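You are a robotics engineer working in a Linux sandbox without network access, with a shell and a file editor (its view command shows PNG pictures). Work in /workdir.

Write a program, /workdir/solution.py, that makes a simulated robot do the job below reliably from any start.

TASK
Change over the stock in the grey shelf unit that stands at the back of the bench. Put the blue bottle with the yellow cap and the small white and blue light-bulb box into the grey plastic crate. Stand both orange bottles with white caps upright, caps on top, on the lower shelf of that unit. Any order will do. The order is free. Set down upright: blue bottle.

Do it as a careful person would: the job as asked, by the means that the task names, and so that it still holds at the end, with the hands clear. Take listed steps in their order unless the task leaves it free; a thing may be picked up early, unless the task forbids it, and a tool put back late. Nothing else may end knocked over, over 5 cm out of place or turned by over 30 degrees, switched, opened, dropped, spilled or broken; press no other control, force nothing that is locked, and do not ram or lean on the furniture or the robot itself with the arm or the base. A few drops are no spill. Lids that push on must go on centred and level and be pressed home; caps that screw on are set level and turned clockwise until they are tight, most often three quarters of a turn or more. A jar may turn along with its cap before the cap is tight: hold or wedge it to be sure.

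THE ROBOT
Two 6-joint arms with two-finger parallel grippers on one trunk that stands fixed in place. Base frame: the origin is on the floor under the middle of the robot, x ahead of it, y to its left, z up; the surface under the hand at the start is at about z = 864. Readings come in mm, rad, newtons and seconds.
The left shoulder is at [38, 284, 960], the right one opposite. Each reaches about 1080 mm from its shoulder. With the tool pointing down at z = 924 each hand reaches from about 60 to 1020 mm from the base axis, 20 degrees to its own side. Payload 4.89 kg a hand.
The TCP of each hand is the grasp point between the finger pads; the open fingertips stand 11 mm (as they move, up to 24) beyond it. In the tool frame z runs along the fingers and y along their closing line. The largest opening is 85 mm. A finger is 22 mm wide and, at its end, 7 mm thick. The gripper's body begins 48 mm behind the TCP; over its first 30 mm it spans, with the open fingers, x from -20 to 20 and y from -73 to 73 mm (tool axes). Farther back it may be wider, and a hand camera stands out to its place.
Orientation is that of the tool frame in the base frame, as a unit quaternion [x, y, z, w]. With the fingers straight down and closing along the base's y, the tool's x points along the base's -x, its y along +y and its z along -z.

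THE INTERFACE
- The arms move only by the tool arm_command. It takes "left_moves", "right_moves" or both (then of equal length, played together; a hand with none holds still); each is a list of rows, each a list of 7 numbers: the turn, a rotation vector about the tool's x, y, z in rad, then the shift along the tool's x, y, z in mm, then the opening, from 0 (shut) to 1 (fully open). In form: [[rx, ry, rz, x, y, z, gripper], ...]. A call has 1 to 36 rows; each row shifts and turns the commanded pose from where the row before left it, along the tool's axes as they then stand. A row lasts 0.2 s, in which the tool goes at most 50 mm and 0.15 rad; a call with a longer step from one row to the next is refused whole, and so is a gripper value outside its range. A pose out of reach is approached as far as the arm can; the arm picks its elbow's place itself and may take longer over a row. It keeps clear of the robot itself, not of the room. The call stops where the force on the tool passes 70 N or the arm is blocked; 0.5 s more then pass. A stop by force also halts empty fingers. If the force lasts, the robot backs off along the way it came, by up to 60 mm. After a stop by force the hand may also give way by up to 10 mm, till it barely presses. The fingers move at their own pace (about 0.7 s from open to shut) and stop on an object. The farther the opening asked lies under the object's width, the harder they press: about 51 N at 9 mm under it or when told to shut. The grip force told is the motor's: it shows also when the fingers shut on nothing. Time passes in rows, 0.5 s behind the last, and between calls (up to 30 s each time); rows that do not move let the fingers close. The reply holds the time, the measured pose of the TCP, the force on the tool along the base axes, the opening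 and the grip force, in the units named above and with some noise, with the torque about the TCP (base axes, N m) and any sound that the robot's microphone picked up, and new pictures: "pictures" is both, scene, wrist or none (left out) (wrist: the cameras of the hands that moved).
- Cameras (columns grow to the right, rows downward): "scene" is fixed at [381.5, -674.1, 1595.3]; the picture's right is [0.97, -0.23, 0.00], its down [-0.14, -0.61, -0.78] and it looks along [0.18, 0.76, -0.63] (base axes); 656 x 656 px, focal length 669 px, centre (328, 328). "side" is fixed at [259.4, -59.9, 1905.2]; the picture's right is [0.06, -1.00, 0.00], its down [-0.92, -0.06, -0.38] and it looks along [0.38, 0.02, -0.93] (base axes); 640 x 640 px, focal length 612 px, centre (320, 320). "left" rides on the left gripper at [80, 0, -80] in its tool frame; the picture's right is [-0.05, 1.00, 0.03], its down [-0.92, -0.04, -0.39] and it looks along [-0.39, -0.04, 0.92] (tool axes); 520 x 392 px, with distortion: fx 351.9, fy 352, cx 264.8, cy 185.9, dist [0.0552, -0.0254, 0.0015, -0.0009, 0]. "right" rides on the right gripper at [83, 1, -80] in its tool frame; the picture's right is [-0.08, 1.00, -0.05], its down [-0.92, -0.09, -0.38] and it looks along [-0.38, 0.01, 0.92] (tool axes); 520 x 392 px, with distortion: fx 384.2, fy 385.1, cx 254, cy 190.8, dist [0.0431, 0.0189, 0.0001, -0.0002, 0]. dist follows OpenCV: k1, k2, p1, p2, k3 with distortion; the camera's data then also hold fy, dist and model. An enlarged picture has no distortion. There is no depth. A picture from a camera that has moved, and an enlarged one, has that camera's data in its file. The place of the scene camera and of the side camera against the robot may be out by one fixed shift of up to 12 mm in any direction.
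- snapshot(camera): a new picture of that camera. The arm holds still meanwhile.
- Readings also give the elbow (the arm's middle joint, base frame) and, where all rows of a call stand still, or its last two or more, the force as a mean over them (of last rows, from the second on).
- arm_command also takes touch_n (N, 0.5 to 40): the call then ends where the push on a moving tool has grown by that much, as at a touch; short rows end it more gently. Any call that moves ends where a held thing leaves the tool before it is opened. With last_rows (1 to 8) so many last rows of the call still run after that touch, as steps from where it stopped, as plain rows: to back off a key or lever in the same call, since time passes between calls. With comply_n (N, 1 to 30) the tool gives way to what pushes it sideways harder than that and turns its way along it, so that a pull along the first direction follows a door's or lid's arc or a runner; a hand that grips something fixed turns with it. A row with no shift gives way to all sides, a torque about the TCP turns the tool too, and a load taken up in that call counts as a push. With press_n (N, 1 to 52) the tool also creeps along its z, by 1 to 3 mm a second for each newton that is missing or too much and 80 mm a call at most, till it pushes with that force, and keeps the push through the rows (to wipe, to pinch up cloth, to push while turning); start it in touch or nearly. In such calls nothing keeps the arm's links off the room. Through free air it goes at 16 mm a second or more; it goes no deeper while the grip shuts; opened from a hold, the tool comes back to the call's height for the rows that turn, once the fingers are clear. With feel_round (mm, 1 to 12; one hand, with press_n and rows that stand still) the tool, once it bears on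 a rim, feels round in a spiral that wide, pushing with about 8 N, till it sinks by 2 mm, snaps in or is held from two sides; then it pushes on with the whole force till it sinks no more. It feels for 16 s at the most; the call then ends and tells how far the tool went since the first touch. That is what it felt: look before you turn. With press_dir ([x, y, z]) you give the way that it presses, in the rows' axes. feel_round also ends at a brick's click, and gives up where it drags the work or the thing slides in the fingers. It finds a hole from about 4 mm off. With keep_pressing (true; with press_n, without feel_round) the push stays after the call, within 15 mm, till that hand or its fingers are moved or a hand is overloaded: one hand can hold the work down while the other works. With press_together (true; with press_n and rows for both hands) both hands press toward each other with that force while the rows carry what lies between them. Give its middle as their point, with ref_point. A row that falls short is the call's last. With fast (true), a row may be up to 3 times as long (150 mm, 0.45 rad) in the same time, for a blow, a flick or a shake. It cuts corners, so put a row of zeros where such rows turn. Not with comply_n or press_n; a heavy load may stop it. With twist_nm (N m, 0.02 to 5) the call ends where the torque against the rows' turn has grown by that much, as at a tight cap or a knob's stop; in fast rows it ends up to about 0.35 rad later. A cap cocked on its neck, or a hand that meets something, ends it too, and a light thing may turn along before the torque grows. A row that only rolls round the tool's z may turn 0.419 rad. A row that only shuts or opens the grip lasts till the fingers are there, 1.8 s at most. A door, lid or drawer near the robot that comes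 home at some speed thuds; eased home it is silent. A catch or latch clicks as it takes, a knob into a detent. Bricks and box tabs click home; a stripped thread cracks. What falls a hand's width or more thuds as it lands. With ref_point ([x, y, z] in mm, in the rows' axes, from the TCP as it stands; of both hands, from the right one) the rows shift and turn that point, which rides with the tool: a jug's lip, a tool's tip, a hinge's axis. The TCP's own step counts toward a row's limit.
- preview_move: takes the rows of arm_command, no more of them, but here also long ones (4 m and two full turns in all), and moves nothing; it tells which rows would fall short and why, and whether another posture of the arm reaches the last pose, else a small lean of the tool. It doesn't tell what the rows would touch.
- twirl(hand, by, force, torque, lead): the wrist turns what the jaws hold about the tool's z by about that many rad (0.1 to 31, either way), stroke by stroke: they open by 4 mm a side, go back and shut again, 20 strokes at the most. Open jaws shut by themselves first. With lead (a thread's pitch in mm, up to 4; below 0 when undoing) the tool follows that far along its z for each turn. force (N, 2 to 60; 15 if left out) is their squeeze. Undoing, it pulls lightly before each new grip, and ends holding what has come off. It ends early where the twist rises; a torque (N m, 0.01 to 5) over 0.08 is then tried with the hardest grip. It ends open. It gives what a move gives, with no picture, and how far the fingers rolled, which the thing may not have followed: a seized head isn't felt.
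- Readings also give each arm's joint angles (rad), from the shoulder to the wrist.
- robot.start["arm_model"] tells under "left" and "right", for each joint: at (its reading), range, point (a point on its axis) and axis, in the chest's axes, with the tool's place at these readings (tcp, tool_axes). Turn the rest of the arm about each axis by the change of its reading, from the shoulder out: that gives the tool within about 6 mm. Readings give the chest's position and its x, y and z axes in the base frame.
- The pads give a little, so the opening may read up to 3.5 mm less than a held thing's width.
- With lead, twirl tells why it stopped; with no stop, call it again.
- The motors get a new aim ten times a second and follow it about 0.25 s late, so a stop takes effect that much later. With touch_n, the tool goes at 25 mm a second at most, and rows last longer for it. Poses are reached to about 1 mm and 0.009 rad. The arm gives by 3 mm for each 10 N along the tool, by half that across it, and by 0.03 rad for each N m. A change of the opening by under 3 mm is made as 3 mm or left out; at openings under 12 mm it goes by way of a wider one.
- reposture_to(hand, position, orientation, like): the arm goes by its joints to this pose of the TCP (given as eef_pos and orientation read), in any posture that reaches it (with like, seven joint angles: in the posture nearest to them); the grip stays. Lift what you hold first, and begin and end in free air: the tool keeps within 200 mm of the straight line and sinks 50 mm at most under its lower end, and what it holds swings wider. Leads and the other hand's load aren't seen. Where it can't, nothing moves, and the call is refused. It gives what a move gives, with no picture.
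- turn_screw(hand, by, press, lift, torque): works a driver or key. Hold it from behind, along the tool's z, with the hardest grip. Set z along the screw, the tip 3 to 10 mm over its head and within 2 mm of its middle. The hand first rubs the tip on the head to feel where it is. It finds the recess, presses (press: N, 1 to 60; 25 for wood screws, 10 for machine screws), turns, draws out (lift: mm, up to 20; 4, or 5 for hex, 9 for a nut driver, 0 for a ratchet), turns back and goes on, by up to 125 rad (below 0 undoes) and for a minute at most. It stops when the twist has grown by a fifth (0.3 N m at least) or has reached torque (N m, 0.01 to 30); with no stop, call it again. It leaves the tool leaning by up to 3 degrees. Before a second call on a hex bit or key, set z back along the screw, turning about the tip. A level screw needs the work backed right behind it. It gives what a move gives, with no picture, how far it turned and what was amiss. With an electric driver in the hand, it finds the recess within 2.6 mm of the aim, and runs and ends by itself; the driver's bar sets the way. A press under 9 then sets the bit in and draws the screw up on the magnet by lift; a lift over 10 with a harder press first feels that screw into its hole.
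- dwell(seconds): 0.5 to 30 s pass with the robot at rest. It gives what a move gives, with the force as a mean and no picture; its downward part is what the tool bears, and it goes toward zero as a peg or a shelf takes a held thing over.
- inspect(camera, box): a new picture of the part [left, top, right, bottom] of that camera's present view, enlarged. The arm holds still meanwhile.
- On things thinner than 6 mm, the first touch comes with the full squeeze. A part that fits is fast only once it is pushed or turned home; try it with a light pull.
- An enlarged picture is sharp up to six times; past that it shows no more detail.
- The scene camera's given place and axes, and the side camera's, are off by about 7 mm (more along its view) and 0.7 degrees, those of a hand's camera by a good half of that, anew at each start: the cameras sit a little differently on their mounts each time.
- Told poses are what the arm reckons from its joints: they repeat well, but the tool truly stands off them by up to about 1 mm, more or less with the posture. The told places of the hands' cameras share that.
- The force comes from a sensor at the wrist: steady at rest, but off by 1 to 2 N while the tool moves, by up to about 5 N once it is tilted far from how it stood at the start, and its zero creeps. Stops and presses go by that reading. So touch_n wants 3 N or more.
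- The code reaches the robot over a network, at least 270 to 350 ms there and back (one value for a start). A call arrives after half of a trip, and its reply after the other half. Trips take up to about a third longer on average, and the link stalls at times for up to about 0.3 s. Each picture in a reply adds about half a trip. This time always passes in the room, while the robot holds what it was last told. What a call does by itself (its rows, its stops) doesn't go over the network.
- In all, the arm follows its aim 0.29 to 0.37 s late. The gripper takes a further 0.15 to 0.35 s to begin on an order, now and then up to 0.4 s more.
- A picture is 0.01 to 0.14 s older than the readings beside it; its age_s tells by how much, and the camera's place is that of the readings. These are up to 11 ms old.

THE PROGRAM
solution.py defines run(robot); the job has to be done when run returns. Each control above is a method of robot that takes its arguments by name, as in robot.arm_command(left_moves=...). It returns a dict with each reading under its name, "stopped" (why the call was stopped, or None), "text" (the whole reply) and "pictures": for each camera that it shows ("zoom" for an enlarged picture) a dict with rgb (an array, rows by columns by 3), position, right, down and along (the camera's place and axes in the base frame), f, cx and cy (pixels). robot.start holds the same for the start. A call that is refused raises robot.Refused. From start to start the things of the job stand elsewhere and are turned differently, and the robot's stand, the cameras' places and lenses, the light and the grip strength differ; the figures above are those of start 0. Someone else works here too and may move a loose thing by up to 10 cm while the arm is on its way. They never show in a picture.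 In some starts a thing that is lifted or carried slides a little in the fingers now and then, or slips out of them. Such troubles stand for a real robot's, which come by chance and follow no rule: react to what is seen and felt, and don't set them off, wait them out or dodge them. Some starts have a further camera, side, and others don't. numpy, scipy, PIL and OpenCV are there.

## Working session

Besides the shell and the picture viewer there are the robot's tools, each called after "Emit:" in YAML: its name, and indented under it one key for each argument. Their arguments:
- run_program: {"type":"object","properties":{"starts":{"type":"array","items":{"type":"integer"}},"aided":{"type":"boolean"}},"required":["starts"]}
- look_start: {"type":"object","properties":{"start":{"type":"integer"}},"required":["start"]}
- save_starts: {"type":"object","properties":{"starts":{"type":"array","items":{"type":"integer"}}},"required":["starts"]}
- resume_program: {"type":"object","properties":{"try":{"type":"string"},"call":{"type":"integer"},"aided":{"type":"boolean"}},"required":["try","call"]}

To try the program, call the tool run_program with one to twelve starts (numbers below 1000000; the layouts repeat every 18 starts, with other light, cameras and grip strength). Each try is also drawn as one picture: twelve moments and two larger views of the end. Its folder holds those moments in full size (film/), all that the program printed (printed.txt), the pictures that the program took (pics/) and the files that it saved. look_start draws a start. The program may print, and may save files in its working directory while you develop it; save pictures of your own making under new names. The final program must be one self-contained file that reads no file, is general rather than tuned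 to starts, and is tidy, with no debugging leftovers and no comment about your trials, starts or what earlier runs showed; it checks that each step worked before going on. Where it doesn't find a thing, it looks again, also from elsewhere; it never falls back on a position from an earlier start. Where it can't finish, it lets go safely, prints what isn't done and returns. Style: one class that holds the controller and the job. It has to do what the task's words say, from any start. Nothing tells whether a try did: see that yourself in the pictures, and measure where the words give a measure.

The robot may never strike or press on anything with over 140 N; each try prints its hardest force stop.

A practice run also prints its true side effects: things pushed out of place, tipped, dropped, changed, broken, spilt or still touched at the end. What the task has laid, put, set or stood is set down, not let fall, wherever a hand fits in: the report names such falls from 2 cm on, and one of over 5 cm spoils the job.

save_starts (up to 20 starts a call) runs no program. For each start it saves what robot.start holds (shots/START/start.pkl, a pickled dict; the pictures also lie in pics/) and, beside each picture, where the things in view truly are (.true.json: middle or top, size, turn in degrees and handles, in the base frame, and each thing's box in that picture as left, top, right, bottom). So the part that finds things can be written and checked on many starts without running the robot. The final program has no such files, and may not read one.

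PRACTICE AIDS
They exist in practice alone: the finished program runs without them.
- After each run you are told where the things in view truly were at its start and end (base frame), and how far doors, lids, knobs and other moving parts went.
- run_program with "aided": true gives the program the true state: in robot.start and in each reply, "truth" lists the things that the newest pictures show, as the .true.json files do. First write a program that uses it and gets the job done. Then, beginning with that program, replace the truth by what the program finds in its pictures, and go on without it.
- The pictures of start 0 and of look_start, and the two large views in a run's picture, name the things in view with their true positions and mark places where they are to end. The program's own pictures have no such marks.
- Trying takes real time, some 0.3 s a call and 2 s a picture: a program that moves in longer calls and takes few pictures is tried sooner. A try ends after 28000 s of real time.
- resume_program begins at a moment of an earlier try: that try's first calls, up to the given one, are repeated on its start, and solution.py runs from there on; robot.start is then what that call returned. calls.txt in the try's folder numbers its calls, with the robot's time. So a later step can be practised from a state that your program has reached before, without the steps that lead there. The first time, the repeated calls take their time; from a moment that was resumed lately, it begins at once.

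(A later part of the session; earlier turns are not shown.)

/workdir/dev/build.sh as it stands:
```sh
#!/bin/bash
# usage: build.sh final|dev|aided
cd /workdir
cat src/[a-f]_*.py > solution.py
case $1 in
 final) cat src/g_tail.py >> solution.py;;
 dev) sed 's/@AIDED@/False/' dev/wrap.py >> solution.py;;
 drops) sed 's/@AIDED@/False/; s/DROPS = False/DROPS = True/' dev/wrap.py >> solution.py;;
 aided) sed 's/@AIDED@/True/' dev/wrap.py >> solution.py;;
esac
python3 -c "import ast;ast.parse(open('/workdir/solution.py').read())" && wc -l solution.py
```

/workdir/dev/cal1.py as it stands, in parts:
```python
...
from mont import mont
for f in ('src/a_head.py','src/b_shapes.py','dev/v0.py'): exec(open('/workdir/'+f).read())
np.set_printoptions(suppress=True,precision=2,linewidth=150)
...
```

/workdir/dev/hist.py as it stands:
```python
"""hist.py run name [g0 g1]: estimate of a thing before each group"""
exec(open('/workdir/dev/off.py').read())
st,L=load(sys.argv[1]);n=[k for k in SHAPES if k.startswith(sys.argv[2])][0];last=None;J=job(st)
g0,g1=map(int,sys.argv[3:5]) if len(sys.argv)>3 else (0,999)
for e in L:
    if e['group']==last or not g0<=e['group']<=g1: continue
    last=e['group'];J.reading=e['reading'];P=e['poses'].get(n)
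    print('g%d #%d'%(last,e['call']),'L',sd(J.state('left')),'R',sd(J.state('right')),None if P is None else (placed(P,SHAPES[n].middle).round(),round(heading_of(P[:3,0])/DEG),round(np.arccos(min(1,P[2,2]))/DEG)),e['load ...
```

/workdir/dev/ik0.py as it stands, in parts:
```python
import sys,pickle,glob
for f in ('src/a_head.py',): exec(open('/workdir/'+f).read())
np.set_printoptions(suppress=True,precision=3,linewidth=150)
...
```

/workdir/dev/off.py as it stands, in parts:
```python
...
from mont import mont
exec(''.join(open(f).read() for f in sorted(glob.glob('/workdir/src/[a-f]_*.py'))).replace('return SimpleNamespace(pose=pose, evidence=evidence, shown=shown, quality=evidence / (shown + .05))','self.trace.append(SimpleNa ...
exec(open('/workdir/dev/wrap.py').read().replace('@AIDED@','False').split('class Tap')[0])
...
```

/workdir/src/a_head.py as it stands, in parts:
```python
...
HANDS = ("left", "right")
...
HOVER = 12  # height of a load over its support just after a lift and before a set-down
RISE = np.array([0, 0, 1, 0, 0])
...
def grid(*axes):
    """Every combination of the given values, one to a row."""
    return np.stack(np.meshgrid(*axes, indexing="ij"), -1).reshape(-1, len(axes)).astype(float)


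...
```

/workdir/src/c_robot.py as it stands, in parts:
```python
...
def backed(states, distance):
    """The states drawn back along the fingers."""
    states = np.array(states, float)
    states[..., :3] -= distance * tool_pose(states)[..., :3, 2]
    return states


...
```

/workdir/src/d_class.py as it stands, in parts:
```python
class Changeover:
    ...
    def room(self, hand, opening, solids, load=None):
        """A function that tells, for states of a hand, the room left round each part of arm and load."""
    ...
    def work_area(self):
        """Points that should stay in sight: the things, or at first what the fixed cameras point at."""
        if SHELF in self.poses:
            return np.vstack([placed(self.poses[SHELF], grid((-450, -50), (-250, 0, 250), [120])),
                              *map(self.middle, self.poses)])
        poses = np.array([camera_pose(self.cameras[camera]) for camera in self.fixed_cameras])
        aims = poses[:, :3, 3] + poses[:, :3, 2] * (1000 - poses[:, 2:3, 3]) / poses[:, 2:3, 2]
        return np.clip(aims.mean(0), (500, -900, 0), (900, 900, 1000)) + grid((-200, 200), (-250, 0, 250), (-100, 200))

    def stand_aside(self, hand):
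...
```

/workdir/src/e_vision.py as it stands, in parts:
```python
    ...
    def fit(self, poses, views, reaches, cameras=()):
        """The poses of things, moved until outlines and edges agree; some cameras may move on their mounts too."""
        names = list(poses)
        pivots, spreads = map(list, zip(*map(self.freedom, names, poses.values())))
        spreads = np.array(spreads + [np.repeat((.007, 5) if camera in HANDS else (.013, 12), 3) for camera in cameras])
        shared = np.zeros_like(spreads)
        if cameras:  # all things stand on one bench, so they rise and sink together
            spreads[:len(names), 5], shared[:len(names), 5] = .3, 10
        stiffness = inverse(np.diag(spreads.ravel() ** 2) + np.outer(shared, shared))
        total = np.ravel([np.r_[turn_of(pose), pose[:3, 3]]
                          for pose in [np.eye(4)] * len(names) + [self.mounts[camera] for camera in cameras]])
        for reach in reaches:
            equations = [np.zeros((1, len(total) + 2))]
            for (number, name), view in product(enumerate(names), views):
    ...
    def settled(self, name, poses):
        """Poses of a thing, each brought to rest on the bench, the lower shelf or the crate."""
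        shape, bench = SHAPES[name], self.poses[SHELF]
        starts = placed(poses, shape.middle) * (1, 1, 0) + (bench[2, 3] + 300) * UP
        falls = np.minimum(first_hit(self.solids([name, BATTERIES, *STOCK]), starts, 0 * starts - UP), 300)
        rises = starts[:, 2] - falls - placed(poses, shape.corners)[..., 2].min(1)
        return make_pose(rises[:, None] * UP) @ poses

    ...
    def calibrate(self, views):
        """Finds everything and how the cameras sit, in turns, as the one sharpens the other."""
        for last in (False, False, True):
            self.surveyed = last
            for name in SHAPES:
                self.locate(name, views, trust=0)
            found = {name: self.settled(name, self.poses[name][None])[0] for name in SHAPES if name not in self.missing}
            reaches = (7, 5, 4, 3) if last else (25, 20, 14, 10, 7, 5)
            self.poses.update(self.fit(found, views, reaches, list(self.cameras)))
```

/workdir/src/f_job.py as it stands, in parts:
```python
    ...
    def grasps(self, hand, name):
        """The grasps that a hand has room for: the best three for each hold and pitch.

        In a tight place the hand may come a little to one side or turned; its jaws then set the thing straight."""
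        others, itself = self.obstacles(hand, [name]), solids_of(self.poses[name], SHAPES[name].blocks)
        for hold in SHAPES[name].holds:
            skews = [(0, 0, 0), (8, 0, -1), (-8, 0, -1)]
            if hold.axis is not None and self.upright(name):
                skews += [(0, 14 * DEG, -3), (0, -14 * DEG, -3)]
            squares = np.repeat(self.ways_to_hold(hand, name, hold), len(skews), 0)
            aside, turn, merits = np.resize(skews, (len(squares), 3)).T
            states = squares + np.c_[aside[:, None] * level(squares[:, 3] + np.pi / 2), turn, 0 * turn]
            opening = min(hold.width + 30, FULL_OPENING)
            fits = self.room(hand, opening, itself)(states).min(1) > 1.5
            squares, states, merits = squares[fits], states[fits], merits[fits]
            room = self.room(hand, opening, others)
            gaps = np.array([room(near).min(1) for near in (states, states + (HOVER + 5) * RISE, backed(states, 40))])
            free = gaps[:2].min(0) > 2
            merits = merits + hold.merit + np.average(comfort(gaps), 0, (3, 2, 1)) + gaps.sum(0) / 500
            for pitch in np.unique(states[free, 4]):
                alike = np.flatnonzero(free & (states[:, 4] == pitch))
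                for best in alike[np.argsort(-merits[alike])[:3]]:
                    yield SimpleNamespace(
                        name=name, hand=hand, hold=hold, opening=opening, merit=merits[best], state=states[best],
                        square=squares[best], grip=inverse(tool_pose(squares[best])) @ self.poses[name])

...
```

```bash
cd /workdir; cat > dev/sub.py <<'EOF'
def sub(path, old, new):
    s=open(path).read(); assert s.count(old)==1,(path,old,s.count(old)); open(path,'w').write(s.replace(old,new))
A,B,C,D,V,F=['/workdir/src/'+n for n in ('a_head.py','b_shapes.py','c_robot.py','d_class.py','e_vision.py','f_job.py')]
EOF
python3 - <<'EOF'
exec(open('/workdir/dev/sub.py').read())
sub(D,'''        return np.clip(aims.mean(0), (500, -900, 0), (900, 900, 1000)) + grid((-200, 200), (-250, 0, 250), (-100, 200))
''','''        centre = np.clip(aims.mean(0), (500, -900, 0), (900, 900, 1000))
        return centre + grid((-200, 200), (-250, 0, 250), (-100, 200))
''')
sub(V,'''        spreads = np.array(spreads + [np.repeat((.007, 5) if camera in HANDS else (.013, 12), 3) for camera in cameras])
''','''        play = [np.repeat((.007, 5) if camera in HANDS else (.013, 12), 3) for camera in cameras]
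        spreads = np.array(spreads + play)
''')
sub(V,'''            found = {name: self.settled(name, self.poses[name][None])[0] for name in SHAPES if name not in self.missing}
''','''            found = {name: self.settled(name, self.poses[name][None])[0]
                     for name in SHAPES if name not in self.missing}
''')
sub(F,'''            gaps = np.array([room(near).min(1) for near in (states, states + (HOVER + 5) * RISE, backed(states, 40))])
''','''            stages = states, states + (HOVER + 5) * RISE, backed(states, 40)
            gaps = np.array([room(stage).min(1) for stage in stages])
''')
EOF
dev/build.sh dev
```

```text
1428 solution.py
```

Emit:
run_program:
  starts: [509,510,511,512,513,514,515,520,521,522,523,524]

```text
start 509: the program ran to its end; ended at 380 s after 215 calls; force stops 0; side effects: none; picture: runs/018_start509/film.png
truly, at the start (base frame, mm): bathroom cleaner bottle middle [506.0, 184.0, 903.0], turned 55.0 degrees; lower display shelf top [907.0, 122.0, 938.0], turned -88.0 degrees; boxed bulb middle [887.0, 118.0, 995.0], turned -62.0 degrees; tote top [476.0, 142.0, 880.0], turned 145.0 degrees; toilet gel bottle middle [946.0, 274.0, 1032.0], turned 177.0 degrees; bathroom cleaner bottle middle [342.0, -541.0, 981.0], turned -121.0 degrees; bathroom cleaner cap middle [342.0, -541.0, 1082.0], turned -121.0 degrees; print key middle [753.0, -332.0, 970.0], slid to -0.0 (shut 0.0, open 2.0); clear key middle [755.0, -387.0, 970.0], slid to -0.0 (shut 0.0, open 2.0); bathroom cleaner cap middle [422.0, 242.0, 903.0], turned 55.0 degrees; grey tote middle [476.0, 142.0, 923.0], turned 145.0 degrees; battery box middle [444.0, -504.0, 888.0], turned -88.0 degrees; labeller roll lid middle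 [841.0, -360.0, 974.0], turned to -0.0 degrees (shut 0.0, open 105.0); price labeller middle [804.0, -421.0, 975.0], turned -88.0 degrees
truly, at the end (base frame, mm): bathroom cleaner bottle middle [884.0, -94.0, 1051.0], turned -116.0 degrees; lower display shelf top [907.0, 122.0, 938.0], turned -88.0 degrees; boxed bulb middle [555.0, 125.0, 937.0]; tote top [476.0, 142.0, 880.0], turned 145.0 degrees; toilet gel bottle middle [375.0, 169.0, 974.0], turned 57.0 degrees; bathroom cleaner bottle middle [903.0, 122.0, 1051.0], turned -148.0 degrees; battery box middle [444.0, -504.0, 888.0], turned -88.0 degrees; clear key middle [755.0, -387.0, 970.0], slid to -0.0 (shut 0.0, open 2.0); kitchen scale middle [650.0, -745.0, 877.0], turned -88.0 degrees; price labeller middle [804.0, -421.0, 975.0], turned -88.0 degrees; toilet gel cap middle [375.0, 169.0, 1075.0], turned 57.0 degrees; print key middle [753.0, -332.0, 970.0], slid to -0.0 (shut 0.0, open 2.0)
truly, parts that move: print key slides from 0 (shut) to 2 (open) mm: -0 at the start, -0 to -0 on the way, -0 at the end; clear key slides from 0 (shut) to 2 (open) mm: -0 at the start, -0 to -0 on the way, -0 at the end; labeller roll lid turns from 0 (shut) to 105 (open) degrees: -0 at the start, -0 to -0 on the way, -0 at the end; kitchen scale tare button slides from 0 (shut) to 2 (open) mm: -0 at the start, -0 to -0 on the way, -0 at the end; left bench drawer slides from 0 (shut) to 330 (open) mm: 0 at the start, 0 to 0 on the way, 0 at the end; right bench drawer slides from 0 (shut) to 330 (open) mm: 0 at the start, 0 to 0 on the way, 0 at the end
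#30 g11 first l z215 m-18
#78 g19 light l z85 m-8
#123 g27 blue  l z184 m-11
#169 g35 secon r z150 m-11
The stock is changed over.
calls 215 robot 378 real 1119 cpu 102

start 510: the program ran to its end; ended at 376 s after 209 calls; force stops 0; side effects: none; picture: runs/018_start510/film.png
truly, at the start (base frame, mm): bathroom cleaner bottle middle [601.0, 37.0, 888.0], turned -101.0 degrees; lower display shelf top [908.0, 50.0, 923.0], turned -90.0 degrees; boxed bulb middle [915.0, 44.0, 981.0], turned -5.0 degrees; tote top [611.0, 88.0, 865.0], turned -11.0 degrees; toilet gel bottle middle [957.0, 190.0, 1017.0], turned -37.0 degrees; bathroom cleaner bottle middle [604.0, -198.0, 966.0], turned 104.0 degrees; bathroom cleaner cap middle [604.0, -198.0, 1068.0], turned 104.0 degrees
truly, at the end (base frame, mm): bathroom cleaner bottle middle [887.0, -152.0, 1036.0], turned -108.0 degrees; lower display shelf top [908.0, 50.0, 923.0], turned -90.0 degrees; boxed bulb middle [683.0, 73.0, 923.0]; tote top [611.0, 88.0, 865.0], turned -11.0 degrees; toilet gel bottle middle [506.0, 73.0, 959.0], turned -82.0 degrees; bathroom cleaner bottle middle [884.0, 71.0, 1036.0], turned 104.0 degrees; clear key middle [746.0, -456.0, 955.0], slid to -0.0 (shut 0.0, open 2.0); print key middle [746.0, -401.0, 955.0], slid to -0.0 (shut 0.0, open 2.0); battery box middle [432.0, -432.0, 873.0], turned -90.0 degrees; price labeller middle [795.0, -491.0, 961.0], turned -90.0 degrees; labeller roll lid middle [833.0, -431.0, 959.0], turned to -0.0 degrees (shut 0.0, open 105.0); kitchen scale middle [635.0, -812.0, 862.0], turned -90.0 degrees
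truly, parts that move: print key slides from 0 (shut) to 2 (open) mm: -0 at the start, -0 to -0 on the way, -0 at the end; clear key slides from 0 (shut) to 2 (open) mm: -0 at the start, -0 to -0 on the way, -0 at the end; labeller roll lid turns from 0 (shut) to 105 (open) degrees: -0 at the start, -0 to -0 on the way, -0 at the end; left bench drawer slides from 0 (shut) to 330 (open) mm: 0 at the start, 0 to 0 on the way, 0 at the end
#31 g11 secon l z215 m-16
#77 g19 light l z85 m-8
#117 g26 blue  l z184 m-11
#163 g34 first r z215 m-9
The stock is changed over.
calls 209 robot 374 real 1081 cpu 101

start 511: the program ran to its end; ended at 405 s after 213 calls; force stops 0; side effects: none; picture: runs/018_start511/film.png
truly, at the start (base frame, mm): bathroom cleaner bottle middle [562.0, 29.0, 888.0], turned -178.0 degrees; lower display shelf top [935.0, 162.0, 924.0], turned -92.0 degrees; boxed bulb middle [970.0, 113.0, 981.0], turned -144.0 degrees; tote top [614.0, 31.0, 866.0], turned -88.0 degrees; toilet gel bottle middle [889.0, 224.0, 1018.0], turned 10.0 degrees; bathroom cleaner bottle middle [467.0, -233.0, 967.0], turned -107.0 degrees; bathroom cleaner cap middle [467.0, -233.0, 1068.0], turned -107.0 degrees; bathroom cleaner cap middle [565.0, -72.0, 888.0], turned -178.0 degrees; grey tote middle [614.0, 31.0, 909.0], turned -88.0 degrees; battery box middle [615.0, -259.0, 874.0], turned -92.0 degrees; toilet gel cap middle [889.0, 224.0, 1118.0], turned 10.0 degrees; print key middle [756.0, -283.0, 955.0], slid to -0.0 (shut 0.0, open 2.0); clear key middle [755.0, -338.0, 955.0], slid to -0.0 (shut 0.0, open 2.0)
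truly, at the end (base frame, mm): bathroom cleaner bottle middle [906.0, -79.0, 1037.0], turned -128.0 degrees; lower display shelf top [935.0, 162.0, 924.0], turned -92.0 degrees; boxed bulb middle [612.0, 105.0, 923.0]; tote top [614.0, 31.0, 866.0], turned -88.0 degrees; toilet gel bottle middle [653.0, -68.0, 960.0], turned -5.0 degrees; bathroom cleaner bottle middle [911.0, 143.0, 1037.0], turned -107.0 degrees; hand soap box middle [741.0, 922.0, 1339.0], turned -89.0 degrees
truly, parts that move: print key slides from 0 (shut) to 2 (open) mm: -0 at the start, -0 to -0 on the way, -0 at the end; clear key slides from 0 (shut) to 2 (open) mm: -0 at the start, -0 to -0 on the way, -0 at the end; kitchen scale tare button slides from 0 (shut) to 2 (open) mm: -0 at the start, -0 to -0 on the way, -0 at the end; labeller roll lid turns from 0 (shut) to 105 (open) degrees: -0 at the start, -0 to -0 on the way, -0 at the end; left bench drawer slides from 0 (shut) to 330 (open) mm: 0 at the start, 0 to 0 on the way, 0 at the end
#30 g11 secon l z215 m-16
#76 g19 light l z85 m-11
#122 g27 blue  l z184 m-9
#167 g35 first l z215 m-10
The stock is changed over.
calls 213 robot 403 real 1146 cpu 109

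start 512: the program ran to its end; ended at 724 s after 369 calls; force stops 0; side effects: none; picture: runs/018_start512/film.png
truly, at the start (base frame, mm): bathroom cleaner bottle middle [586.0, 121.0, 885.0], turned 153.0 degrees; lower display shelf top [1022.0, -113.0, 920.0], turned -97.0 degrees; boxed bulb middle [970.0, -376.0, 978.0], turned -29.0 degrees; tote top [632.0, 98.0, 862.0], turned -117.0 degrees; toilet gel bottle middle [1050.0, -136.0, 1014.0], turned 139.0 degrees; bathroom cleaner bottle middle [513.0, -264.0, 963.0], turned -169.0 degrees; bathroom cleaner cap middle [513.0, -264.0, 1065.0], turned -169.0 degrees; bathroom cleaner cap middle [540.0, 31.0, 885.0], turned 153.0 degrees; grey tote middle [632.0, 98.0, 905.0], turned -117.0 degrees; battery box middle [590.0, -494.0, 870.0], turned -97.0 degrees
truly, at the end (base frame, mm): bathroom cleaner bottle middle [972.0, -326.0, 1033.0], turned -159.0 degrees; lower display shelf top [1022.0, -113.0, 920.0], turned -97.0 degrees; boxed bulb middle [629.0, 16.0, 920.0]; tote top [632.0, 98.0, 862.0], turned -117.0 degrees; toilet gel bottle middle [617.0, 219.0, 956.0], turned 156.0 degrees; bathroom cleaner bottle middle [1019.0, 68.0, 1033.0], turned -139.0 degrees; battery box middle [590.0, -494.0, 870.0], turned -97.0 degrees; clear key middle [798.0, -595.0, 952.0], slid to -0.0 (shut 0.0, open 2.0); print key middle [804.0, -540.0, 952.0], slid to -0.0 (shut 0.0, open 2.0); toilet gel cap middle [617.0, 219.0, 1057.0], turned 156.0 degrees; price labeller middle [842.0, -635.0, 958.0], turned -97.0 degrees; labeller roll lid middle [887.0, -580.0, 956.0], turned to -0.0 degrees (shut 0.0, open 105.0); white basket middle [945.0, 720.0, 1345.0], turned -98.0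 degrees
truly, parts that move: print key slides from 0 (shut) to 2 (open) mm: -0 at the start, -0 to -0 on the way, -0 at the end; clear key slides from 0 (shut) to 2 (open) mm: -0 at the start, -0 to -0 on the way, -0 at the end; left bench drawer slides from 0 (shut) to 330 (open) mm: 0 at the start, 0 to 0 on the way, 0 at the end; labeller roll lid turns from 0 (shut) to 105 (open) degrees: -0 at the start, -0 to -0 on the way, -0 at the end
#31 g11 secon l z215 m-19
carry: there is no place for the second orange bottle as it is held
carry: there is no place for the second orange bottle as it is held
#95 g23 first l z215 m-10
#140 g31 blue  r z184 m-25
pick: the right hand found no free way
#147 g32 blue  r z184 m-22
pick: the right hand found no free way
#152 g33 secon r z215 m-27
#198 g41 light r z85 m-27
   g43 #207 moved light-b [55.5 24.2  0.3] tilt 0.1 yaw 2
pick: the light-bulb box is not where it was
#213 g44 light r z85 m-25
#252 g50 secon r z215 m-7
#292 g57 blue  r z184 m-13
   #314 STOP stopped in row 6 (right hand): the held thing left the tool; the commanded pose is now the measured one
carry: stopped in row 6 (right hand): the held thing left the tool; the commanded pose is now the measured one
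   slack #314+4 0.0 16.9 > 0.0 16.6
carry: the blue bottle is not in the hand
   g62 missing set()
   g62 #324 moved blue bo [ 48.6 -26.4  -2. ] tilt 3.9 yaw 3
#324 g62 blue  r z184 m-12
The stock is changed over.
calls 369 robot 722 real 1771 cpu 206

start 513: the program ran to its end; ended at 436 s after 224 calls; force stops 0; side effects: none; picture: runs/018_start513/film.png
truly, at the start (base frame, mm): bathroom cleaner bottle middle [541.0, 123.0, 896.0], turned -129.0 degrees; lower display shelf top [969.0, 179.0, 932.0], turned -87.0 degrees; boxed bulb middle [990.0, 26.0, 989.0], turned -111.0 degrees; tote top [574.0, 163.0, 874.0], turned -39.0 degrees; toilet gel bottle middle [962.0, 158.0, 1026.0], turned 48.0 degrees; bathroom cleaner bottle middle [614.0, -182.0, 975.0], turned 82.0 degrees; bathroom cleaner cap middle [614.0, -182.0, 1076.0], turned 82.0 degrees; grey tote middle [574.0, 163.0, 917.0], turned -39.0 degrees; bathroom cleaner cap middle [620.0, 59.0, 896.0], turned -129.0 degrees; battery box middle [515.0, -324.0, 882.0], turned -87.0 degrees
truly, at the end (base frame, mm): bathroom cleaner bottle middle [933.0, 376.0, 1045.0], turned -95.0 degrees; lower display shelf top [969.0, 179.0, 932.0], turned -87.0 degrees; boxed bulb middle [492.0, 185.0, 931.0]; tote top [574.0, 163.0, 874.0], turned -39.0 degrees; toilet gel bottle middle [676.0, 168.0, 968.0], turned -42.0 degrees; bathroom cleaner bottle middle [975.0, 0.0, 1045.0], turned 81.0 degrees; kitchen scale middle [735.0, -695.0, 871.0], turned -87.0 degrees; battery box middle [515.0, -324.0, 882.0], turned -87.0 degrees
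truly, parts that move: left bench drawer slides from 0 (shut) to 330 (open) mm: 0 at the start, 0 to 0 on the way, 0 at the end; print key slides from 0 (shut) to 2 (open) mm: -0 at the start, -0 to -0 on the way, -0 at the end; clear key slides from 0 (shut) to 2 (open) mm: -0 at the start, -0 to -0 on the way, -0 at the end; labeller roll lid turns from 0 (shut) to 105 (open) degrees: -0 at the start, -0 to -0 on the way, -0 at the end
#31 g11 secon l z215 m-15
#77 g19 light l z85 m-14
   g21 missing {'light-bulb box'}
pick: the light-bulb box is not where it was
   g22 missing set()
   g22 #92 moved light-b [-42.3  39.5   0.7] tilt 0.1 yaw 7
#92 g22 blue  l z184 m-9
#137 g30 light l z85 m-15
#179 g37 first r z215 m-8
The stock is changed over.
calls 224 robot 434 real 1229 cpu 141

start 514: the program ran to its end; ended at 377 s after 212 calls; force stops 0; side effects: none; picture: runs/018_start514/film.png
truly, at the start (base frame, mm): bathroom cleaner bottle middle [649.0, 64.0, 888.0], turned -100.0 degrees; lower display shelf top [981.0, 103.0, 923.0], turned -92.0 degrees; boxed bulb middle [975.0, 125.0, 981.0], turned -104.0 degrees; tote top [658.0, 115.0, 865.0], turned -10.0 degrees; toilet gel bottle middle [990.0, 231.0, 1017.0], turned -164.0 degrees; bathroom cleaner bottle middle [629.0, -211.0, 966.0], turned -82.0 degrees; bathroom cleaner cap middle [629.0, -211.0, 1068.0], turned -82.0 degrees; battery box middle [388.0, -307.0, 873.0], turned -92.0 degrees
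truly, at the end (base frame, mm): bathroom cleaner bottle middle [948.0, -75.0, 1036.0], turned -132.0 degrees; lower display shelf top [981.0, 103.0, 923.0], turned -92.0 degrees; boxed bulb middle [707.0, 106.0, 923.0]; tote top [658.0, 115.0, 865.0], turned -10.0 degrees; toilet gel bottle middle [566.0, 167.0, 959.0], turned -133.0 degrees; bathroom cleaner bottle middle [957.0, 126.0, 1036.0], turned -135.0 degrees; hand soap box middle [809.0, 850.0, 1338.0], turned -65.0 degrees; kitchen scale tare button middle [584.0, -799.0, 872.0], slid to -0.0 (shut 0.0, open 2.0); kitchen scale middle [672.0, -747.0, 862.0], turned -92.0 degrees; clear key middle [798.0, -396.0, 955.0], slid to -0.0 (shut 0.0, open 2.0)
truly, parts that move: print key slides from 0 (shut) to 2 (open) mm: -0 at the start, -0 to -0 on the way, -0 at the end; kitchen scale tare button slides from 0 (shut) to 2 (open) mm: -0 at the start, -0 to -0 on the way, -0 at the end; clear key slides from 0 (shut) to 2 (open) mm: -0 at the start, -0 to -0 on the way, -0 at the end; left bench drawer slides from 0 (shut) to 330 (open) mm: 0 at the start, 0 to 0 on the way, 0 at the end; labeller roll lid turns from 0 (shut) to 105 (open) degrees: -0 at the start, -0 to -0 on the way, -0 at the end
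#31 g11 secon l z215 m-16
#77 g19 light l z85 m-19
   w 54.8 N 4.0
#122 g27 blue  l z184 m-11
#167 g35 first r z150 m-9
The stock is changed over.
calls 212 robot 374 real 1100 cpu 107

start 515: the program ran to its end; ended at 403 s after 212 calls; force stops 0; side effects: none; picture: runs/018_start515/film.png
truly, at the start (base frame, mm): bathroom cleaner bottle middle [673.0, 277.0, 903.0], turned 56.0 degrees; lower display shelf top [966.0, 211.0, 938.0], turned -83.0 degrees; boxed bulb middle [958.0, 109.0, 995.0], turned 46.0 degrees; tote top [644.0, 234.0, 880.0], turned 146.0 degrees; toilet gel bottle middle [948.0, 408.0, 1032.0], turned 177.0 degrees; bathroom cleaner bottle middle [540.0, -227.0, 981.0], turned -21.0 degrees; bathroom cleaner cap middle [540.0, -227.0, 1082.0], turned -21.0 degrees; bathroom cleaner cap middle [589.0, 334.0, 903.0], turned 56.0 degrees; grey tote middle [644.0, 234.0, 923.0], turned 146.0 degrees
truly, at the end (base frame, mm): bathroom cleaner bottle middle [926.0, 366.0, 1051.0], turned -86.0 degrees; lower display shelf top [966.0, 211.0, 938.0], turned -83.0 degrees; boxed bulb middle [666.0, 134.0, 937.0]; tote top [644.0, 234.0, 880.0], turned 146.0 degrees; toilet gel bottle middle [522.0, 233.0, 974.0], turned -167.0 degrees; bathroom cleaner bottle middle [989.0, -26.0, 1051.0], turned -29.0 degrees; battery box middle [562.0, -456.0, 888.0], turned -83.0 degrees; toilet gel cap middle [522.0, 233.0, 1075.0], turned -167.0 degrees; hand soap box middle [640.0, 917.0, 1353.0], turned -84.0 degrees; kitchen scale middle [790.0, -676.0, 877.0], turned -83.0 degrees
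truly, parts that move: print key slides from 0 (shut) to 2 (open) mm: -0 at the start, -0 to -0 on the way, -0 at the end; clear key slides from 0 (shut) to 2 (open) mm: -0 at the start, -0 to -0 on the way, -0 at the end; labeller roll lid turns from 0 (shut) to 105 (open) degrees: -0 at the start, -0 to -0 on the way, -0 at the end; left bench drawer slides from 0 (shut) to 330 (open) mm: 0 at the start, 0 to 0 on the way, 0 at the end; kitchen scale tare button slides from 0 (shut) to 2 (open) mm: -0 at the start, -0 to -0 on the way, -0 at the end
#30 g11 secon l z150 m-19
#75 g19 blue  l z184 m-23
#120 g27 light l z85 m-26
#165 g35 first l z215 m-28
The stock is changed over.
calls 212 robot 400 real 1152 cpu 110

start 520: the program ran to its end; ended at 409 s after 214 calls; force stops 0; side effects: none; picture: runs/018_start520/film.png
truly, at the start (base frame, mm): bathroom cleaner bottle middle [465.0, 316.0, 889.0], turned 60.0 degrees; lower display shelf top [851.0, 225.0, 924.0], turned -87.0 degrees; boxed bulb middle [896.0, 90.0, 982.0], turned -101.0 degrees; tote top [439.0, 271.0, 866.0], turned 150.0 degrees; toilet gel bottle middle [855.0, 226.0, 1018.0], turned 145.0 degrees; bathroom cleaner bottle middle [533.0, -411.0, 967.0], turned -137.0 degrees; grey tote middle [439.0, 271.0, 909.0], turned 150.0 degrees; bathroom cleaner cap middle [377.0, 367.0, 889.0], turned 60.0 degrees; toilet gel cap middle [855.0, 226.0, 1119.0], turned 145.0 degrees; bathroom cleaner cap middle [533.0, -411.0, 1069.0], turned -137.0 degrees
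truly, at the end (base frame, mm): bathroom cleaner bottle middle [817.0, 421.0, 1037.0], turned -83.0 degrees; lower display shelf top [851.0, 225.0, 924.0], turned -87.0 degrees; boxed bulb middle [504.0, 235.0, 924.0]; tote top [439.0, 271.0, 866.0], turned 150.0 degrees; toilet gel bottle middle [353.0, 323.0, 960.0], turned -125.0 degrees; bathroom cleaner bottle middle [857.0, 24.0, 1037.0], turned -91.0 degrees; kitchen scale middle [617.0, -649.0, 863.0], turned -87.0 degrees; battery box middle [405.0, -428.0, 874.0], turned -87.0 degrees; toilet gel cap middle [353.0, 323.0, 1061.0], turned -125.0 degrees; clear key middle [712.0, -288.0, 956.0], slid to -0.0 (shut 0.0, open 2.0)
truly, parts that move: print key slides from 0 (shut) to 2 (open) mm: -0 at the start, -0 to -0 on the way, -0 at the end; left bench drawer slides from 0 (shut) to 330 (open) mm: 0 at the start, 0 to 0 on the way, 0 at the end; labeller roll lid turns from 0 (shut) to 105 (open) degrees: -0 at the start, -0 to -0 on the way, -0 at the end; clear key slides from 0 (shut) to 2 (open) mm: -0 at the start, -0 to -0 on the way, -0 at the end; right bench drawer slides from 0 (shut) to 330 (open) mm: 0 at the start, 0 to 0 on the way, 0 at the end
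#30 g11 first l z215 m-17
#79 g19 light r z85 m-11
#124 g27 blue  r z184 m-11
#169 g35 secon l z215 m-9
The stock is changed over.
calls 214 robot 407 real 1189 cpu 112

start 521: the program ran to its end; ended at 384 s after 212 calls; force stops 0; side effects: none; picture: runs/018_start521/film.png
truly, at the start (base frame, mm): bathroom cleaner bottle middle [527.0, -36.0, 899.0], turned -65.0 degrees; lower display shelf top [946.0, 47.0, 935.0], turned -90.0 degrees; boxed bulb middle [904.0, -2.0, 992.0], turned -117.0 degrees; tote top [506.0, 12.0, 877.0], turned 25.0 degrees; toilet gel bottle middle [928.0, 174.0, 1029.0], turned -143.0 degrees; bathroom cleaner bottle middle [464.0, -276.0, 978.0], turned -99.0 degrees; bathroom cleaner cap middle [464.0, -276.0, 1079.0], turned -99.0 degrees; battery box middle [417.0, -387.0, 885.0], turned -90.0 degrees; print key middle [783.0, -404.0, 966.0], slid to -0.0 (shut 0.0, open 2.0); clear key middle [784.0, -459.0, 966.0], slid to -0.0 (shut 0.0, open 2.0); grey tote middle [506.0, 12.0, 920.0], turned 25.0 degrees; bathroom cleaner cap middle [620.0, 7.0, 899.0], turned -65.0 degrees; labeller roll lid middle [870.0, -434.0, 970.0], turned to -0.0 degrees (shut 0.0, open 105.0); toilet gel cap middle [928.0, 174.0, 1129.0], turned -143.0 degrees
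truly, at the end (base frame, mm): bathroom cleaner bottle middle [923.0, -193.0, 1048.0], turned -118.0 degrees; lower display shelf top [946.0, 47.0, 935.0], turned -90.0 degrees; boxed bulb middle [588.0, 12.0, 934.0]; tote top [506.0, 12.0, 877.0], turned 25.0 degrees; toilet gel bottle middle [415.0, -31.0, 971.0], turned 112.0 degrees; bathroom cleaner bottle middle [943.0, 27.0, 1048.0], turned -151.0 degrees; clear key middle [784.0, -459.0, 966.0], slid to -0.0 (shut 0.0, open 2.0); print key middle [783.0, -404.0, 966.0], slid to -0.0 (shut 0.0, open 2.0); battery box middle [417.0, -387.0, 885.0], turned -90.0 degrees; price labeller middle [833.0, -494.0, 972.0], turned -90.0 degrees; hand soap box middle [726.0, 799.0, 1350.0], turned -87.0 degrees; kitchen scale middle [672.0, -815.0, 874.0], turned -90.0 degrees
truly, parts that move: print key slides from 0 (shut) to 2 (open) mm: -0 at the start, -0 to -0 on the way, -0 at the end; clear key slides from 0 (shut) to 2 (open) mm: -0 at the start, -0 to -0 on the way, -0 at the end; labeller roll lid turns from 0 (shut) to 105 (open) degrees: -0 at the start, -0 to -0 on the way, -0 at the end; left bench drawer slides from 0 (shut) to 330 (open) mm: 0 at the start, 0 to 0 on the way, 0 at the end; order carton front flap turns from -90 (shut) to 60 (open) degrees: 6 at the start, 6 to 6 on the way, 6 at the end; order carton left flap turns from -90 (shut) to 60 (open) degrees: 7 at the start, 7 to 7 on the way, 7 at the end
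#31 g11 secon r z215 m-20
#77 g19 light l z85 m-8
#121 g27 blue  l z184 m-11
#167 g35 first r z150 m-9
The stock is changed over.
calls 212 robot 382 real 1117 cpu 115

start 522: the program ran to its end; ended at 787 s after 271 calls; force stops 0; side effects: none; picture: runs/018_start522/film.png
truly, at the start (base frame, mm): bathroom cleaner bottle middle [502.0, 36.0, 899.0], turned -74.0 degrees; lower display shelf top [864.0, 125.0, 934.0], turned -87.0 degrees; boxed bulb middle [843.0, -43.0, 992.0], turned -17.0 degrees; tote top [487.0, 86.0, 876.0], turned 16.0 degrees; toilet gel bottle middle [886.0, 128.0, 1028.0], turned 151.0 degrees; bathroom cleaner bottle middle [479.0, -321.0, 977.0], turned -89.0 degrees; bathroom cleaner cap middle [479.0, -321.0, 1079.0], turned -89.0 degrees; grey tote middle [487.0, 86.0, 919.0], turned 16.0 degrees; battery box middle [362.0, -328.0, 884.0], turned -87.0 degrees; bathroom cleaner cap middle [599.0, 64.0, 899.0], turned -74.0 degrees
truly, at the end (base frame, mm): bathroom cleaner bottle middle [835.0, 326.0, 1047.0], turned 95.0 degrees; lower display shelf top [864.0, 125.0, 934.0], turned -87.0 degrees; boxed bulb middle [567.0, 74.0, 934.0]; tote top [487.0, 86.0, 876.0], turned 16.0 degrees; toilet gel bottle middle [383.0, 90.0, 970.0], turned 121.0 degrees; bathroom cleaner bottle middle [863.0, 64.0, 1047.0], turned -152.0 degrees; kitchen scale middle [595.0, -688.0, 873.0], turned -86.0 degrees; clear key middle [721.0, -387.0, 966.0], slid to -0.0 (shut 0.0, open 2.0); price labeller middle [771.0, -420.0, 972.0], turned -87.0 degrees; print key middle [718.0, -332.0, 966.0], slid to -0.0 (shut 0.0, open 2.0); labeller roll lid middle [806.0, -358.0, 970.0], turned to -0.0 degrees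 (shut 0.0, open 105.0)
truly, parts that move: print key slides from 0 (shut) to 2 (open) mm: -0 at the start, -0 to -0 on the way, -0 at the end; left bench drawer slides from 0 (shut) to 330 (open) mm: 0 at the start, 0 to 0 on the way, 0 at the end; labeller roll lid turns from 0 (shut) to 105 (open) degrees: -0 at the start, -0 to -0 on the way, -0 at the end; clear key slides from 0 (shut) to 2 (open) mm: -0 at the start, -0 to -0 on the way, -0 at the end
#31 g11 first l z215 m-15
   g12 missing {'blue bottle', 'light-bulb box'}
   #69 heard: thud
   g18 missing {'blue bottle', 'first orange bottle', 'light-bulb box'}
   g19 missing {'blue bottle', 'light-bulb box'}
   g19 #78 moved first o [-186.2   31.1 -162.4] tilt 89.9 yaw 2
   g21 missing set()
#83 g21 first l z215 m-15
   g22 missing {'blue bottle', 'light-bulb box'}
   g31 missing set()
#134 g31 light r z85 m-8
   g32 #138 moved second  [14.  22.3  0.8] tilt 0.1 yaw -0
   #155 STOP stopped in row 5 (right hand): the held thing left the tool; the commanded pose is now the measured one
carry: stopped in row 5 (right hand): the held thing left the tool; the commanded pose is now the measured one
   g39 #178 moved second  [-13.7 -24.5  -0.3] tilt 0.1 yaw 2
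#178 g39 blue  l z184 m-10
#225 g47 secon r z150 m-9
The stock is changed over.
calls 271 robot 784 real 2112 cpu 358

start 523: the program ran to its end; ended at 396 s after 216 calls; force stops 0; side effects: none; picture: runs/018_start523/film.png
truly, at the start (base frame, mm): bathroom cleaner bottle middle [498.0, 236.0, 889.0], turned -136.0 degrees; lower display shelf top [973.0, 130.0, 925.0], turned -86.0 degrees; boxed bulb middle [938.0, 21.0, 982.0], turned 108.0 degrees; tote top [535.0, 260.0, 867.0], turned -48.0 degrees; toilet gel bottle middle [958.0, 130.0, 1019.0], turned -18.0 degrees; bathroom cleaner bottle middle [594.0, 25.0, 968.0], turned 24.0 degrees; bathroom cleaner cap middle [594.0, 25.0, 1069.0], turned 24.0 degrees; battery box middle [517.0, -225.0, 875.0], turned -86.0 degrees; grey tote middle [535.0, 260.0, 910.0], turned -48.0 degrees; bathroom cleaner cap middle [569.0, 163.0, 889.0], turned -136.0 degrees; print key middle [840.0, -331.0, 956.0], slid to -0.0 (shut 0.0, open 2.0); clear key middle [844.0, -386.0, 956.0], slid to -0.0 (shut 0.0, open 2.0)
truly, at the end (base frame, mm): bathroom cleaner bottle middle [955.0, 330.0, 1038.0], turned -87.0 degrees; lower display shelf top [973.0, 130.0, 925.0], turned -86.0 degrees; boxed bulb middle [612.0, 226.0, 924.0]; tote top [535.0, 260.0, 867.0], turned -48.0 degrees; toilet gel bottle middle [500.0, 340.0, 961.0], turned 18.0 degrees; bathroom cleaner bottle middle [976.0, 10.0, 1038.0], turned 10.0 degrees; toilet gel cap middle [500.0, 340.0, 1062.0], turned 18.0 degrees; hand soap box middle [740.0, 861.0, 1340.0], turned -134.0 degrees
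truly, parts that move: print key slides from 0 (shut) to 2 (open) mm: -0 at the start, -0 to -0 on the way, -0 at the end; clear key slides from 0 (shut) to 2 (open) mm: -0 at the start, -0 to -0 on the way, -0 at the end; left bench drawer slides from 0 (shut) to 330 (open) mm: 0 at the start, 0 to 0 on the way, 0 at the end; order carton front flap turns from -90 (shut) to 60 (open) degrees: 6 at the start, 6 to 6 on the way, 6 at the end; labeller roll lid turns from 0 (shut) to 105 (open) degrees: -0 at the start, -0 to -0 on the way, -0 at the end
#31 g11 secon l z215 m-16
#77 g19 light r z85 m-8
   #98 STOP stopped in row 7 (right hand): the held thing left the tool; the commanded pose is now the measured one
carry: stopped in row 7 (right hand): the held thing left the tool; the commanded pose is now the measured one
#126 g28 blue  l z184 m-11
   g33 #152 moved blue bo* [  3.8   1.4 -24.3] tilt 6.4 yaw 0
   g35 #166 moved blue bo [  6.9 -15.9  -3.1] tilt 5.0 yaw -11
#171 g36 first r z215 m-8
The stock is changed over.
calls 216 robot 394 real 1139 cpu 107

start 524: the program ran to its end; ended at 433 s after 221 calls; force stops 0; side effects: none; picture: runs/018_start524/film.png
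truly, at the start (base frame, mm): bathroom cleaner bottle middle [635.0, -30.0, 896.0], turned -62.0 degrees; lower display shelf top [939.0, 34.0, 932.0], turned -92.0 degrees; boxed bulb middle [905.0, -59.0, 989.0], turned -125.0 degrees; tote top [610.0, 16.0, 874.0], turned 28.0 degrees; toilet gel bottle middle [1004.0, 225.0, 1026.0], turned 90.0 degrees; bathroom cleaner bottle middle [337.0, -9.0, 975.0], turned 2.0 degrees; bathroom cleaner cap middle [337.0, -9.0, 1076.0], turned 2.0 degrees; battery box middle [447.0, -269.0, 882.0], turned -92.0 degrees; grey tote middle [610.0, 16.0, 917.0], turned 28.0 degrees
truly, at the end (base frame, mm): bathroom cleaner bottle middle [915.0, -4.0, 1045.0], turned -78.0 degrees; lower display shelf top [939.0, 34.0, 932.0], turned -92.0 degrees; boxed bulb middle [662.0, 124.0, 931.0]; tote top [610.0, 16.0, 874.0], turned 28.0 degrees; toilet gel bottle middle [562.0, -51.0, 968.0], turned 45.0 degrees; bathroom cleaner bottle middle [925.0, -205.0, 1045.0], turned -31.0 degrees; kitchen scale tare button middle [482.0, -896.0, 881.0], slid to -0.0 (shut 0.0, open 2.0)
truly, parts that move: kitchen scale tare button slides from 0 (shut) to 2 (open) mm: -0 at the start, -0 to -0 on the way, -0 at the end; left bench drawer slides from 0 (shut) to 330 (open) mm: 0 at the start, 0 to 0 on the way, 0 at the end; print key slides from 0 (shut) to 2 (open) mm: -0 at the start, -0 to -0 on the way, -0 at the end; labeller roll lid turns from 0 (shut) to 105 (open) degrees: -0 at the start, -0 to -0 on the way, -0 at the end; clear key slides from 0 (shut) to 2 (open) mm: -0 at the start, -0 to -0 on the way, -0 at the end; order carton left flap turns from -90 (shut) to 60 (open) degrees: 7 at the start, 7 to 7 on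 the way, 7 at the end
#32 g11 secon r z150 m-21
#80 g19 light l z85 m-24
#126 g27 first l z215 m-25
#174 g35 blue  l z184 m-13
The stock is changed over.
calls 221 robot 431 real 1221 cpu 114
```

View /workdir/runs/018_start522/film.png

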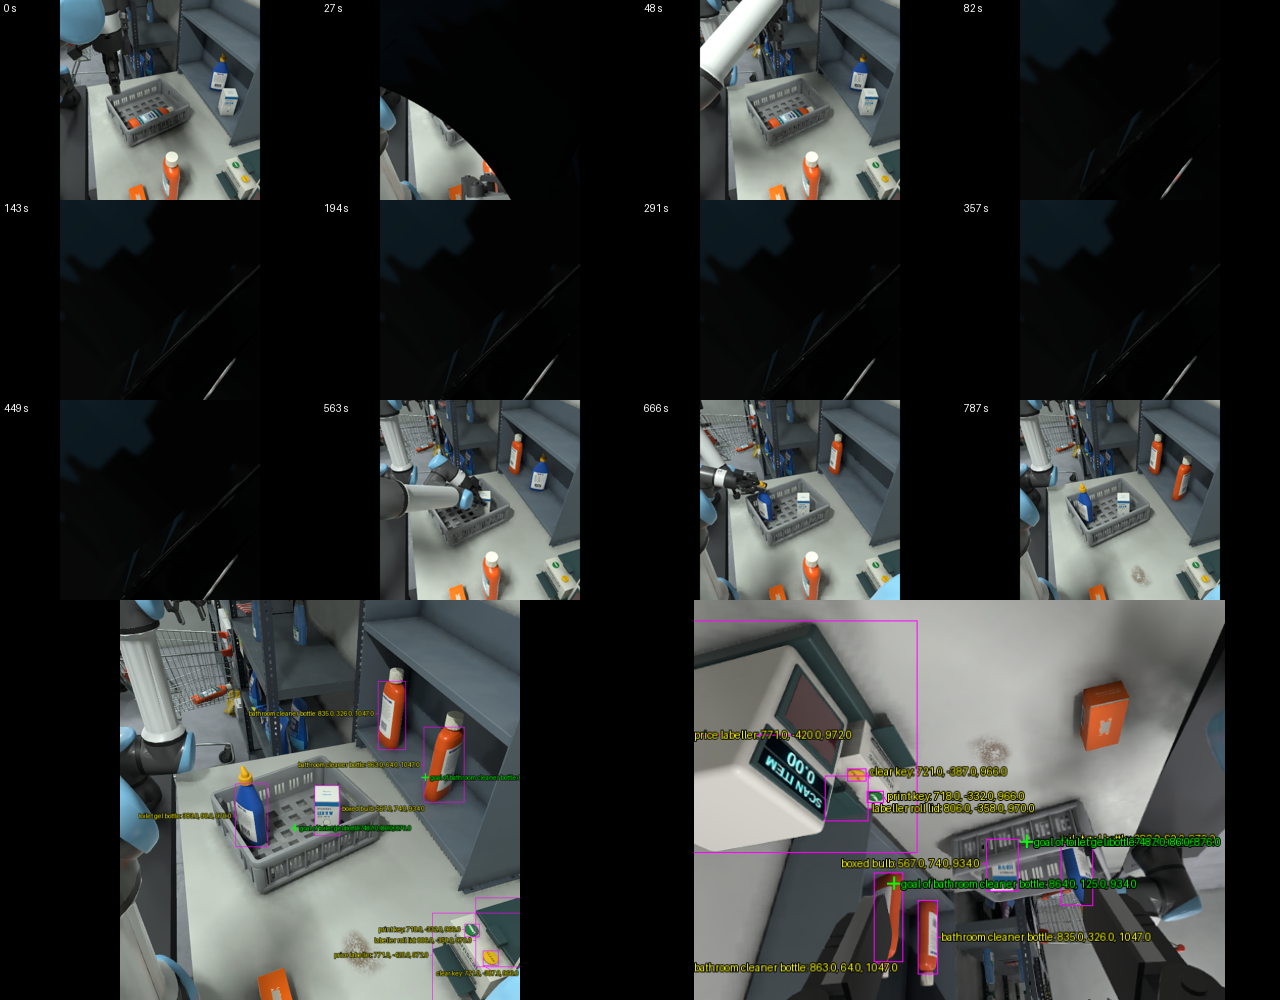

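```bash
cd /workdir; cat dev/show.py; for n in shelf crate first blue light second; do python3 dev/hist.py 018_start522 $n 12 12; done; python3 dev/hist.py 018_start522 first 13 32; sed -n 60,72p runs/018_start522/calls.txt | cut -c1-220; cat /tmp/res.txt
```

```text
"""show.py run name g0 g1 ...: truth green, estimate after the group magenta"""
exec(open('/workdir/dev/off.py').read())
run=sys.argv[1];st,L=load(run);J=job(st);J.surveyed=True;ims=[]
n=[k for k in SHAPES if k.startswith(sys.argv[2])][0]
for g in map(int,sys.argv[3:]):
    E=[e for e in L if e['group']==g];T={}
    for e in E: T.update(e['truth'])
    N=[e for e in L if e['group']==g+1];after=(N or E)[0]
    P=after['poses'].get(n)
    J.mounts=after['mounts'];J.poses=dict(E[0]['poses'])
    V=[view_of(J,e) for e in E]
    if E[0]['load'] and E[0]['load']['name']==n:
        ld=E[0]['load'];J.load=SimpleNamespace(**ld);J.missing=set(E[0]['missing']);J.observe(V);P=J.poses[n]
    for v in V:
        Ps=[T.get(n,P),P];im=draw(J,v,n,Ps);R=J.judge(n,[v])(np.array(Ps),3)
        if R[1].max()<.03: continue
        cv2.putText(im,f'g{g} {v.camera} '+' '.join('%.2f/%.1f'%tuple(x) for x in R.T),(3,14),0,.48,(0,255,255),1,cv2.LINE_AA);ims.append(im)
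mont(ims,4,'/workdir/pics/see.png')
g12 #34 L [ 593   71 1034   16   90] R [ 436 -556 1402   72   55] (array([ 864.,  126., 1115.]), 3, 0) None w67 85 
g12 #34 L [ 593   71 1034   16   90] R [ 436 -556 1402   72   55] (array([487.,  87., 920.]), 16, 0) None w67 85 
g12 #34 L [ 593   71 1034   16   90] R [ 436 -556 1402   72   55] (array([503.,  37., 899.]), 106, 90) None w67 85 
g12 #34 L [ 593   71 1034   16   90] R [ 436 -556 1402   72   55] (array([ 886.,  128., 1042.]), -29, 0) None w67 85 
g12 #34 L [ 593   71 1034   16   90] R [ 436 -556 1402   72   55] (array([844., -42., 991.]), 164, 0) None w67 85 
g12 #34 L [ 593   71 1034   16   90] R [ 436 -556 1402   72   55] (array([ 478., -320.,  979.]), 91, 0) None w67 85 
g13 #38 L [597  73 954  16  90] R [ 436 -556 1401   72   55] (array([503.,  37., 899.]), 106, 90) None w67 85 
g14 #42 L [597  72 905  17  90] R [ 436 -556 1401   72   55] (array([503.,  37., 899.]), 106, 90) None w67 85 
g15 #50 L [ 520   50 1069   16   45] R [ 436 -556 1402   72   55] (array([455.,  31., 995.]), 106, 45) first w36 85 
g16 #55 L [ 712  232 1206    6   18] R [ 436 -556 1401   72   55] (array([ 692.,  227., 1108.]), 96, 15) first w36 85 
g17 #60 L [ 824  328 1164    0    4] R [ 436 -556 1401   72   55] (array([ 830.,  325., 1064.]), 86, 1) first w36 85 
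g18 #70 L [ 706  328 1159    0    4] R [ 436 -556 1401   72   55] (array([ 830.,  325., 1051.]), 83, 0) None w67 85 
g19 #75 L [ 318  727 1230  -64   55] R [ 436 -556 1401   72   55] (array([ 830.,  325., 1051.]), 83, 0) None w67 85 MISS
g20 #80 L [ 666  372 1285  -49   45] R [ 436 -556 1401   72   55] (array([644., 357., 888.]), -95, 90) None w67 85 
g21 #82 L [ 709   88 1291   11   60] R [ 436 -556 1402   72   55] (array([644., 357., 888.]), -95, 90) None w67 85 
g22 #86 L [ 544  365 1023  175   90] R [ 436 -556 1401   72   55] (array([644., 357., 888.]), -95, 90) None w67 85 
g23 #90 L [544 365 944 176  90] R [ 436 -556 1401   72   55] (array([644., 357., 888.]), -95, 90) None w67 85 
g24 #94 L [544 365 894 175  90] R [ 436 -556 1402   72   55] (array([644., 357., 888.]), -95, 90) None w67 85 
g25 #101 L [556 360 967 175  73] R [ 436 -556 1401   72   55] (array([650., 352., 933.]), -95, 73) first w36 85 
g26 #107 L [ 761  326 1188   22   18] R [ 436 -556 1401   72   55] (array([ 744.,  318., 1091.]), 111, 16) first w37 85 
g27 #112 L [ 822  324 1164    0    8] R [ 436 -556 1401   72   55] (array([ 829.,  326., 1063.]), 89, 2) first w36 85 
g28 #122 L [ 703  324 1166    0    8] R [ 436 -556 1401   72   55] (array([ 831.,  326., 1052.]), 91, 2) None w68 85 
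g29 #126 L [ 317  726 1230  -64   55] R [ 436 -556 1401   72   55] (array([ 835.,  327., 1051.]), 94, 2) None w68 85 
g30 #131 L [ 665  372 1284  -50   45] R [ 436 -556 1401   72   55] (array([ 833.,  326., 1051.]), 95, 2) None w68 85 
g31 #133 L [ 708   87 1292   11   60] R [ 436 -556 1401   72   55] (array([ 833.,  326., 1051.]), 95, 2) None w68 85 
g32 #136 L [ 317  727 1231  -64   55] R [ 753  -15 1115  -17   45] (array([ 833.,  326., 1051.]), 95, 2) None w68 85 
60 194.2 s inspect
61 195.0 s inspect
62 195.8 s inspect
63 196.5 s inspect
64 213.6 s arm_command
65 217.4 s arm_command
66 219.5 s arm_command
67 222.3 s arm_command
68 224.4 s arm_command
69 226.7 s arm_command
70 227.6 s inspect
71 228.3 s inspect
72 229.2 s inspect
dev/par.sh: line 3:  5501 Killed                     $1 $(seq $(($2+1)) 2 $3) > /tmp/b.txt 2>&1
dev/par.sh: line 3:  5495 Killed                     $1 $(seq $2 2 $3) > /tmp/a.txt 2>&1
8 cases, 1 bad
!!! 25 307- first 19 |2 17 1 8 2 2 2 |2 17 1 8 2 2 2 |2 17 1 8 2 2 2  q 25 69 42 45 59 55 76 43s
```

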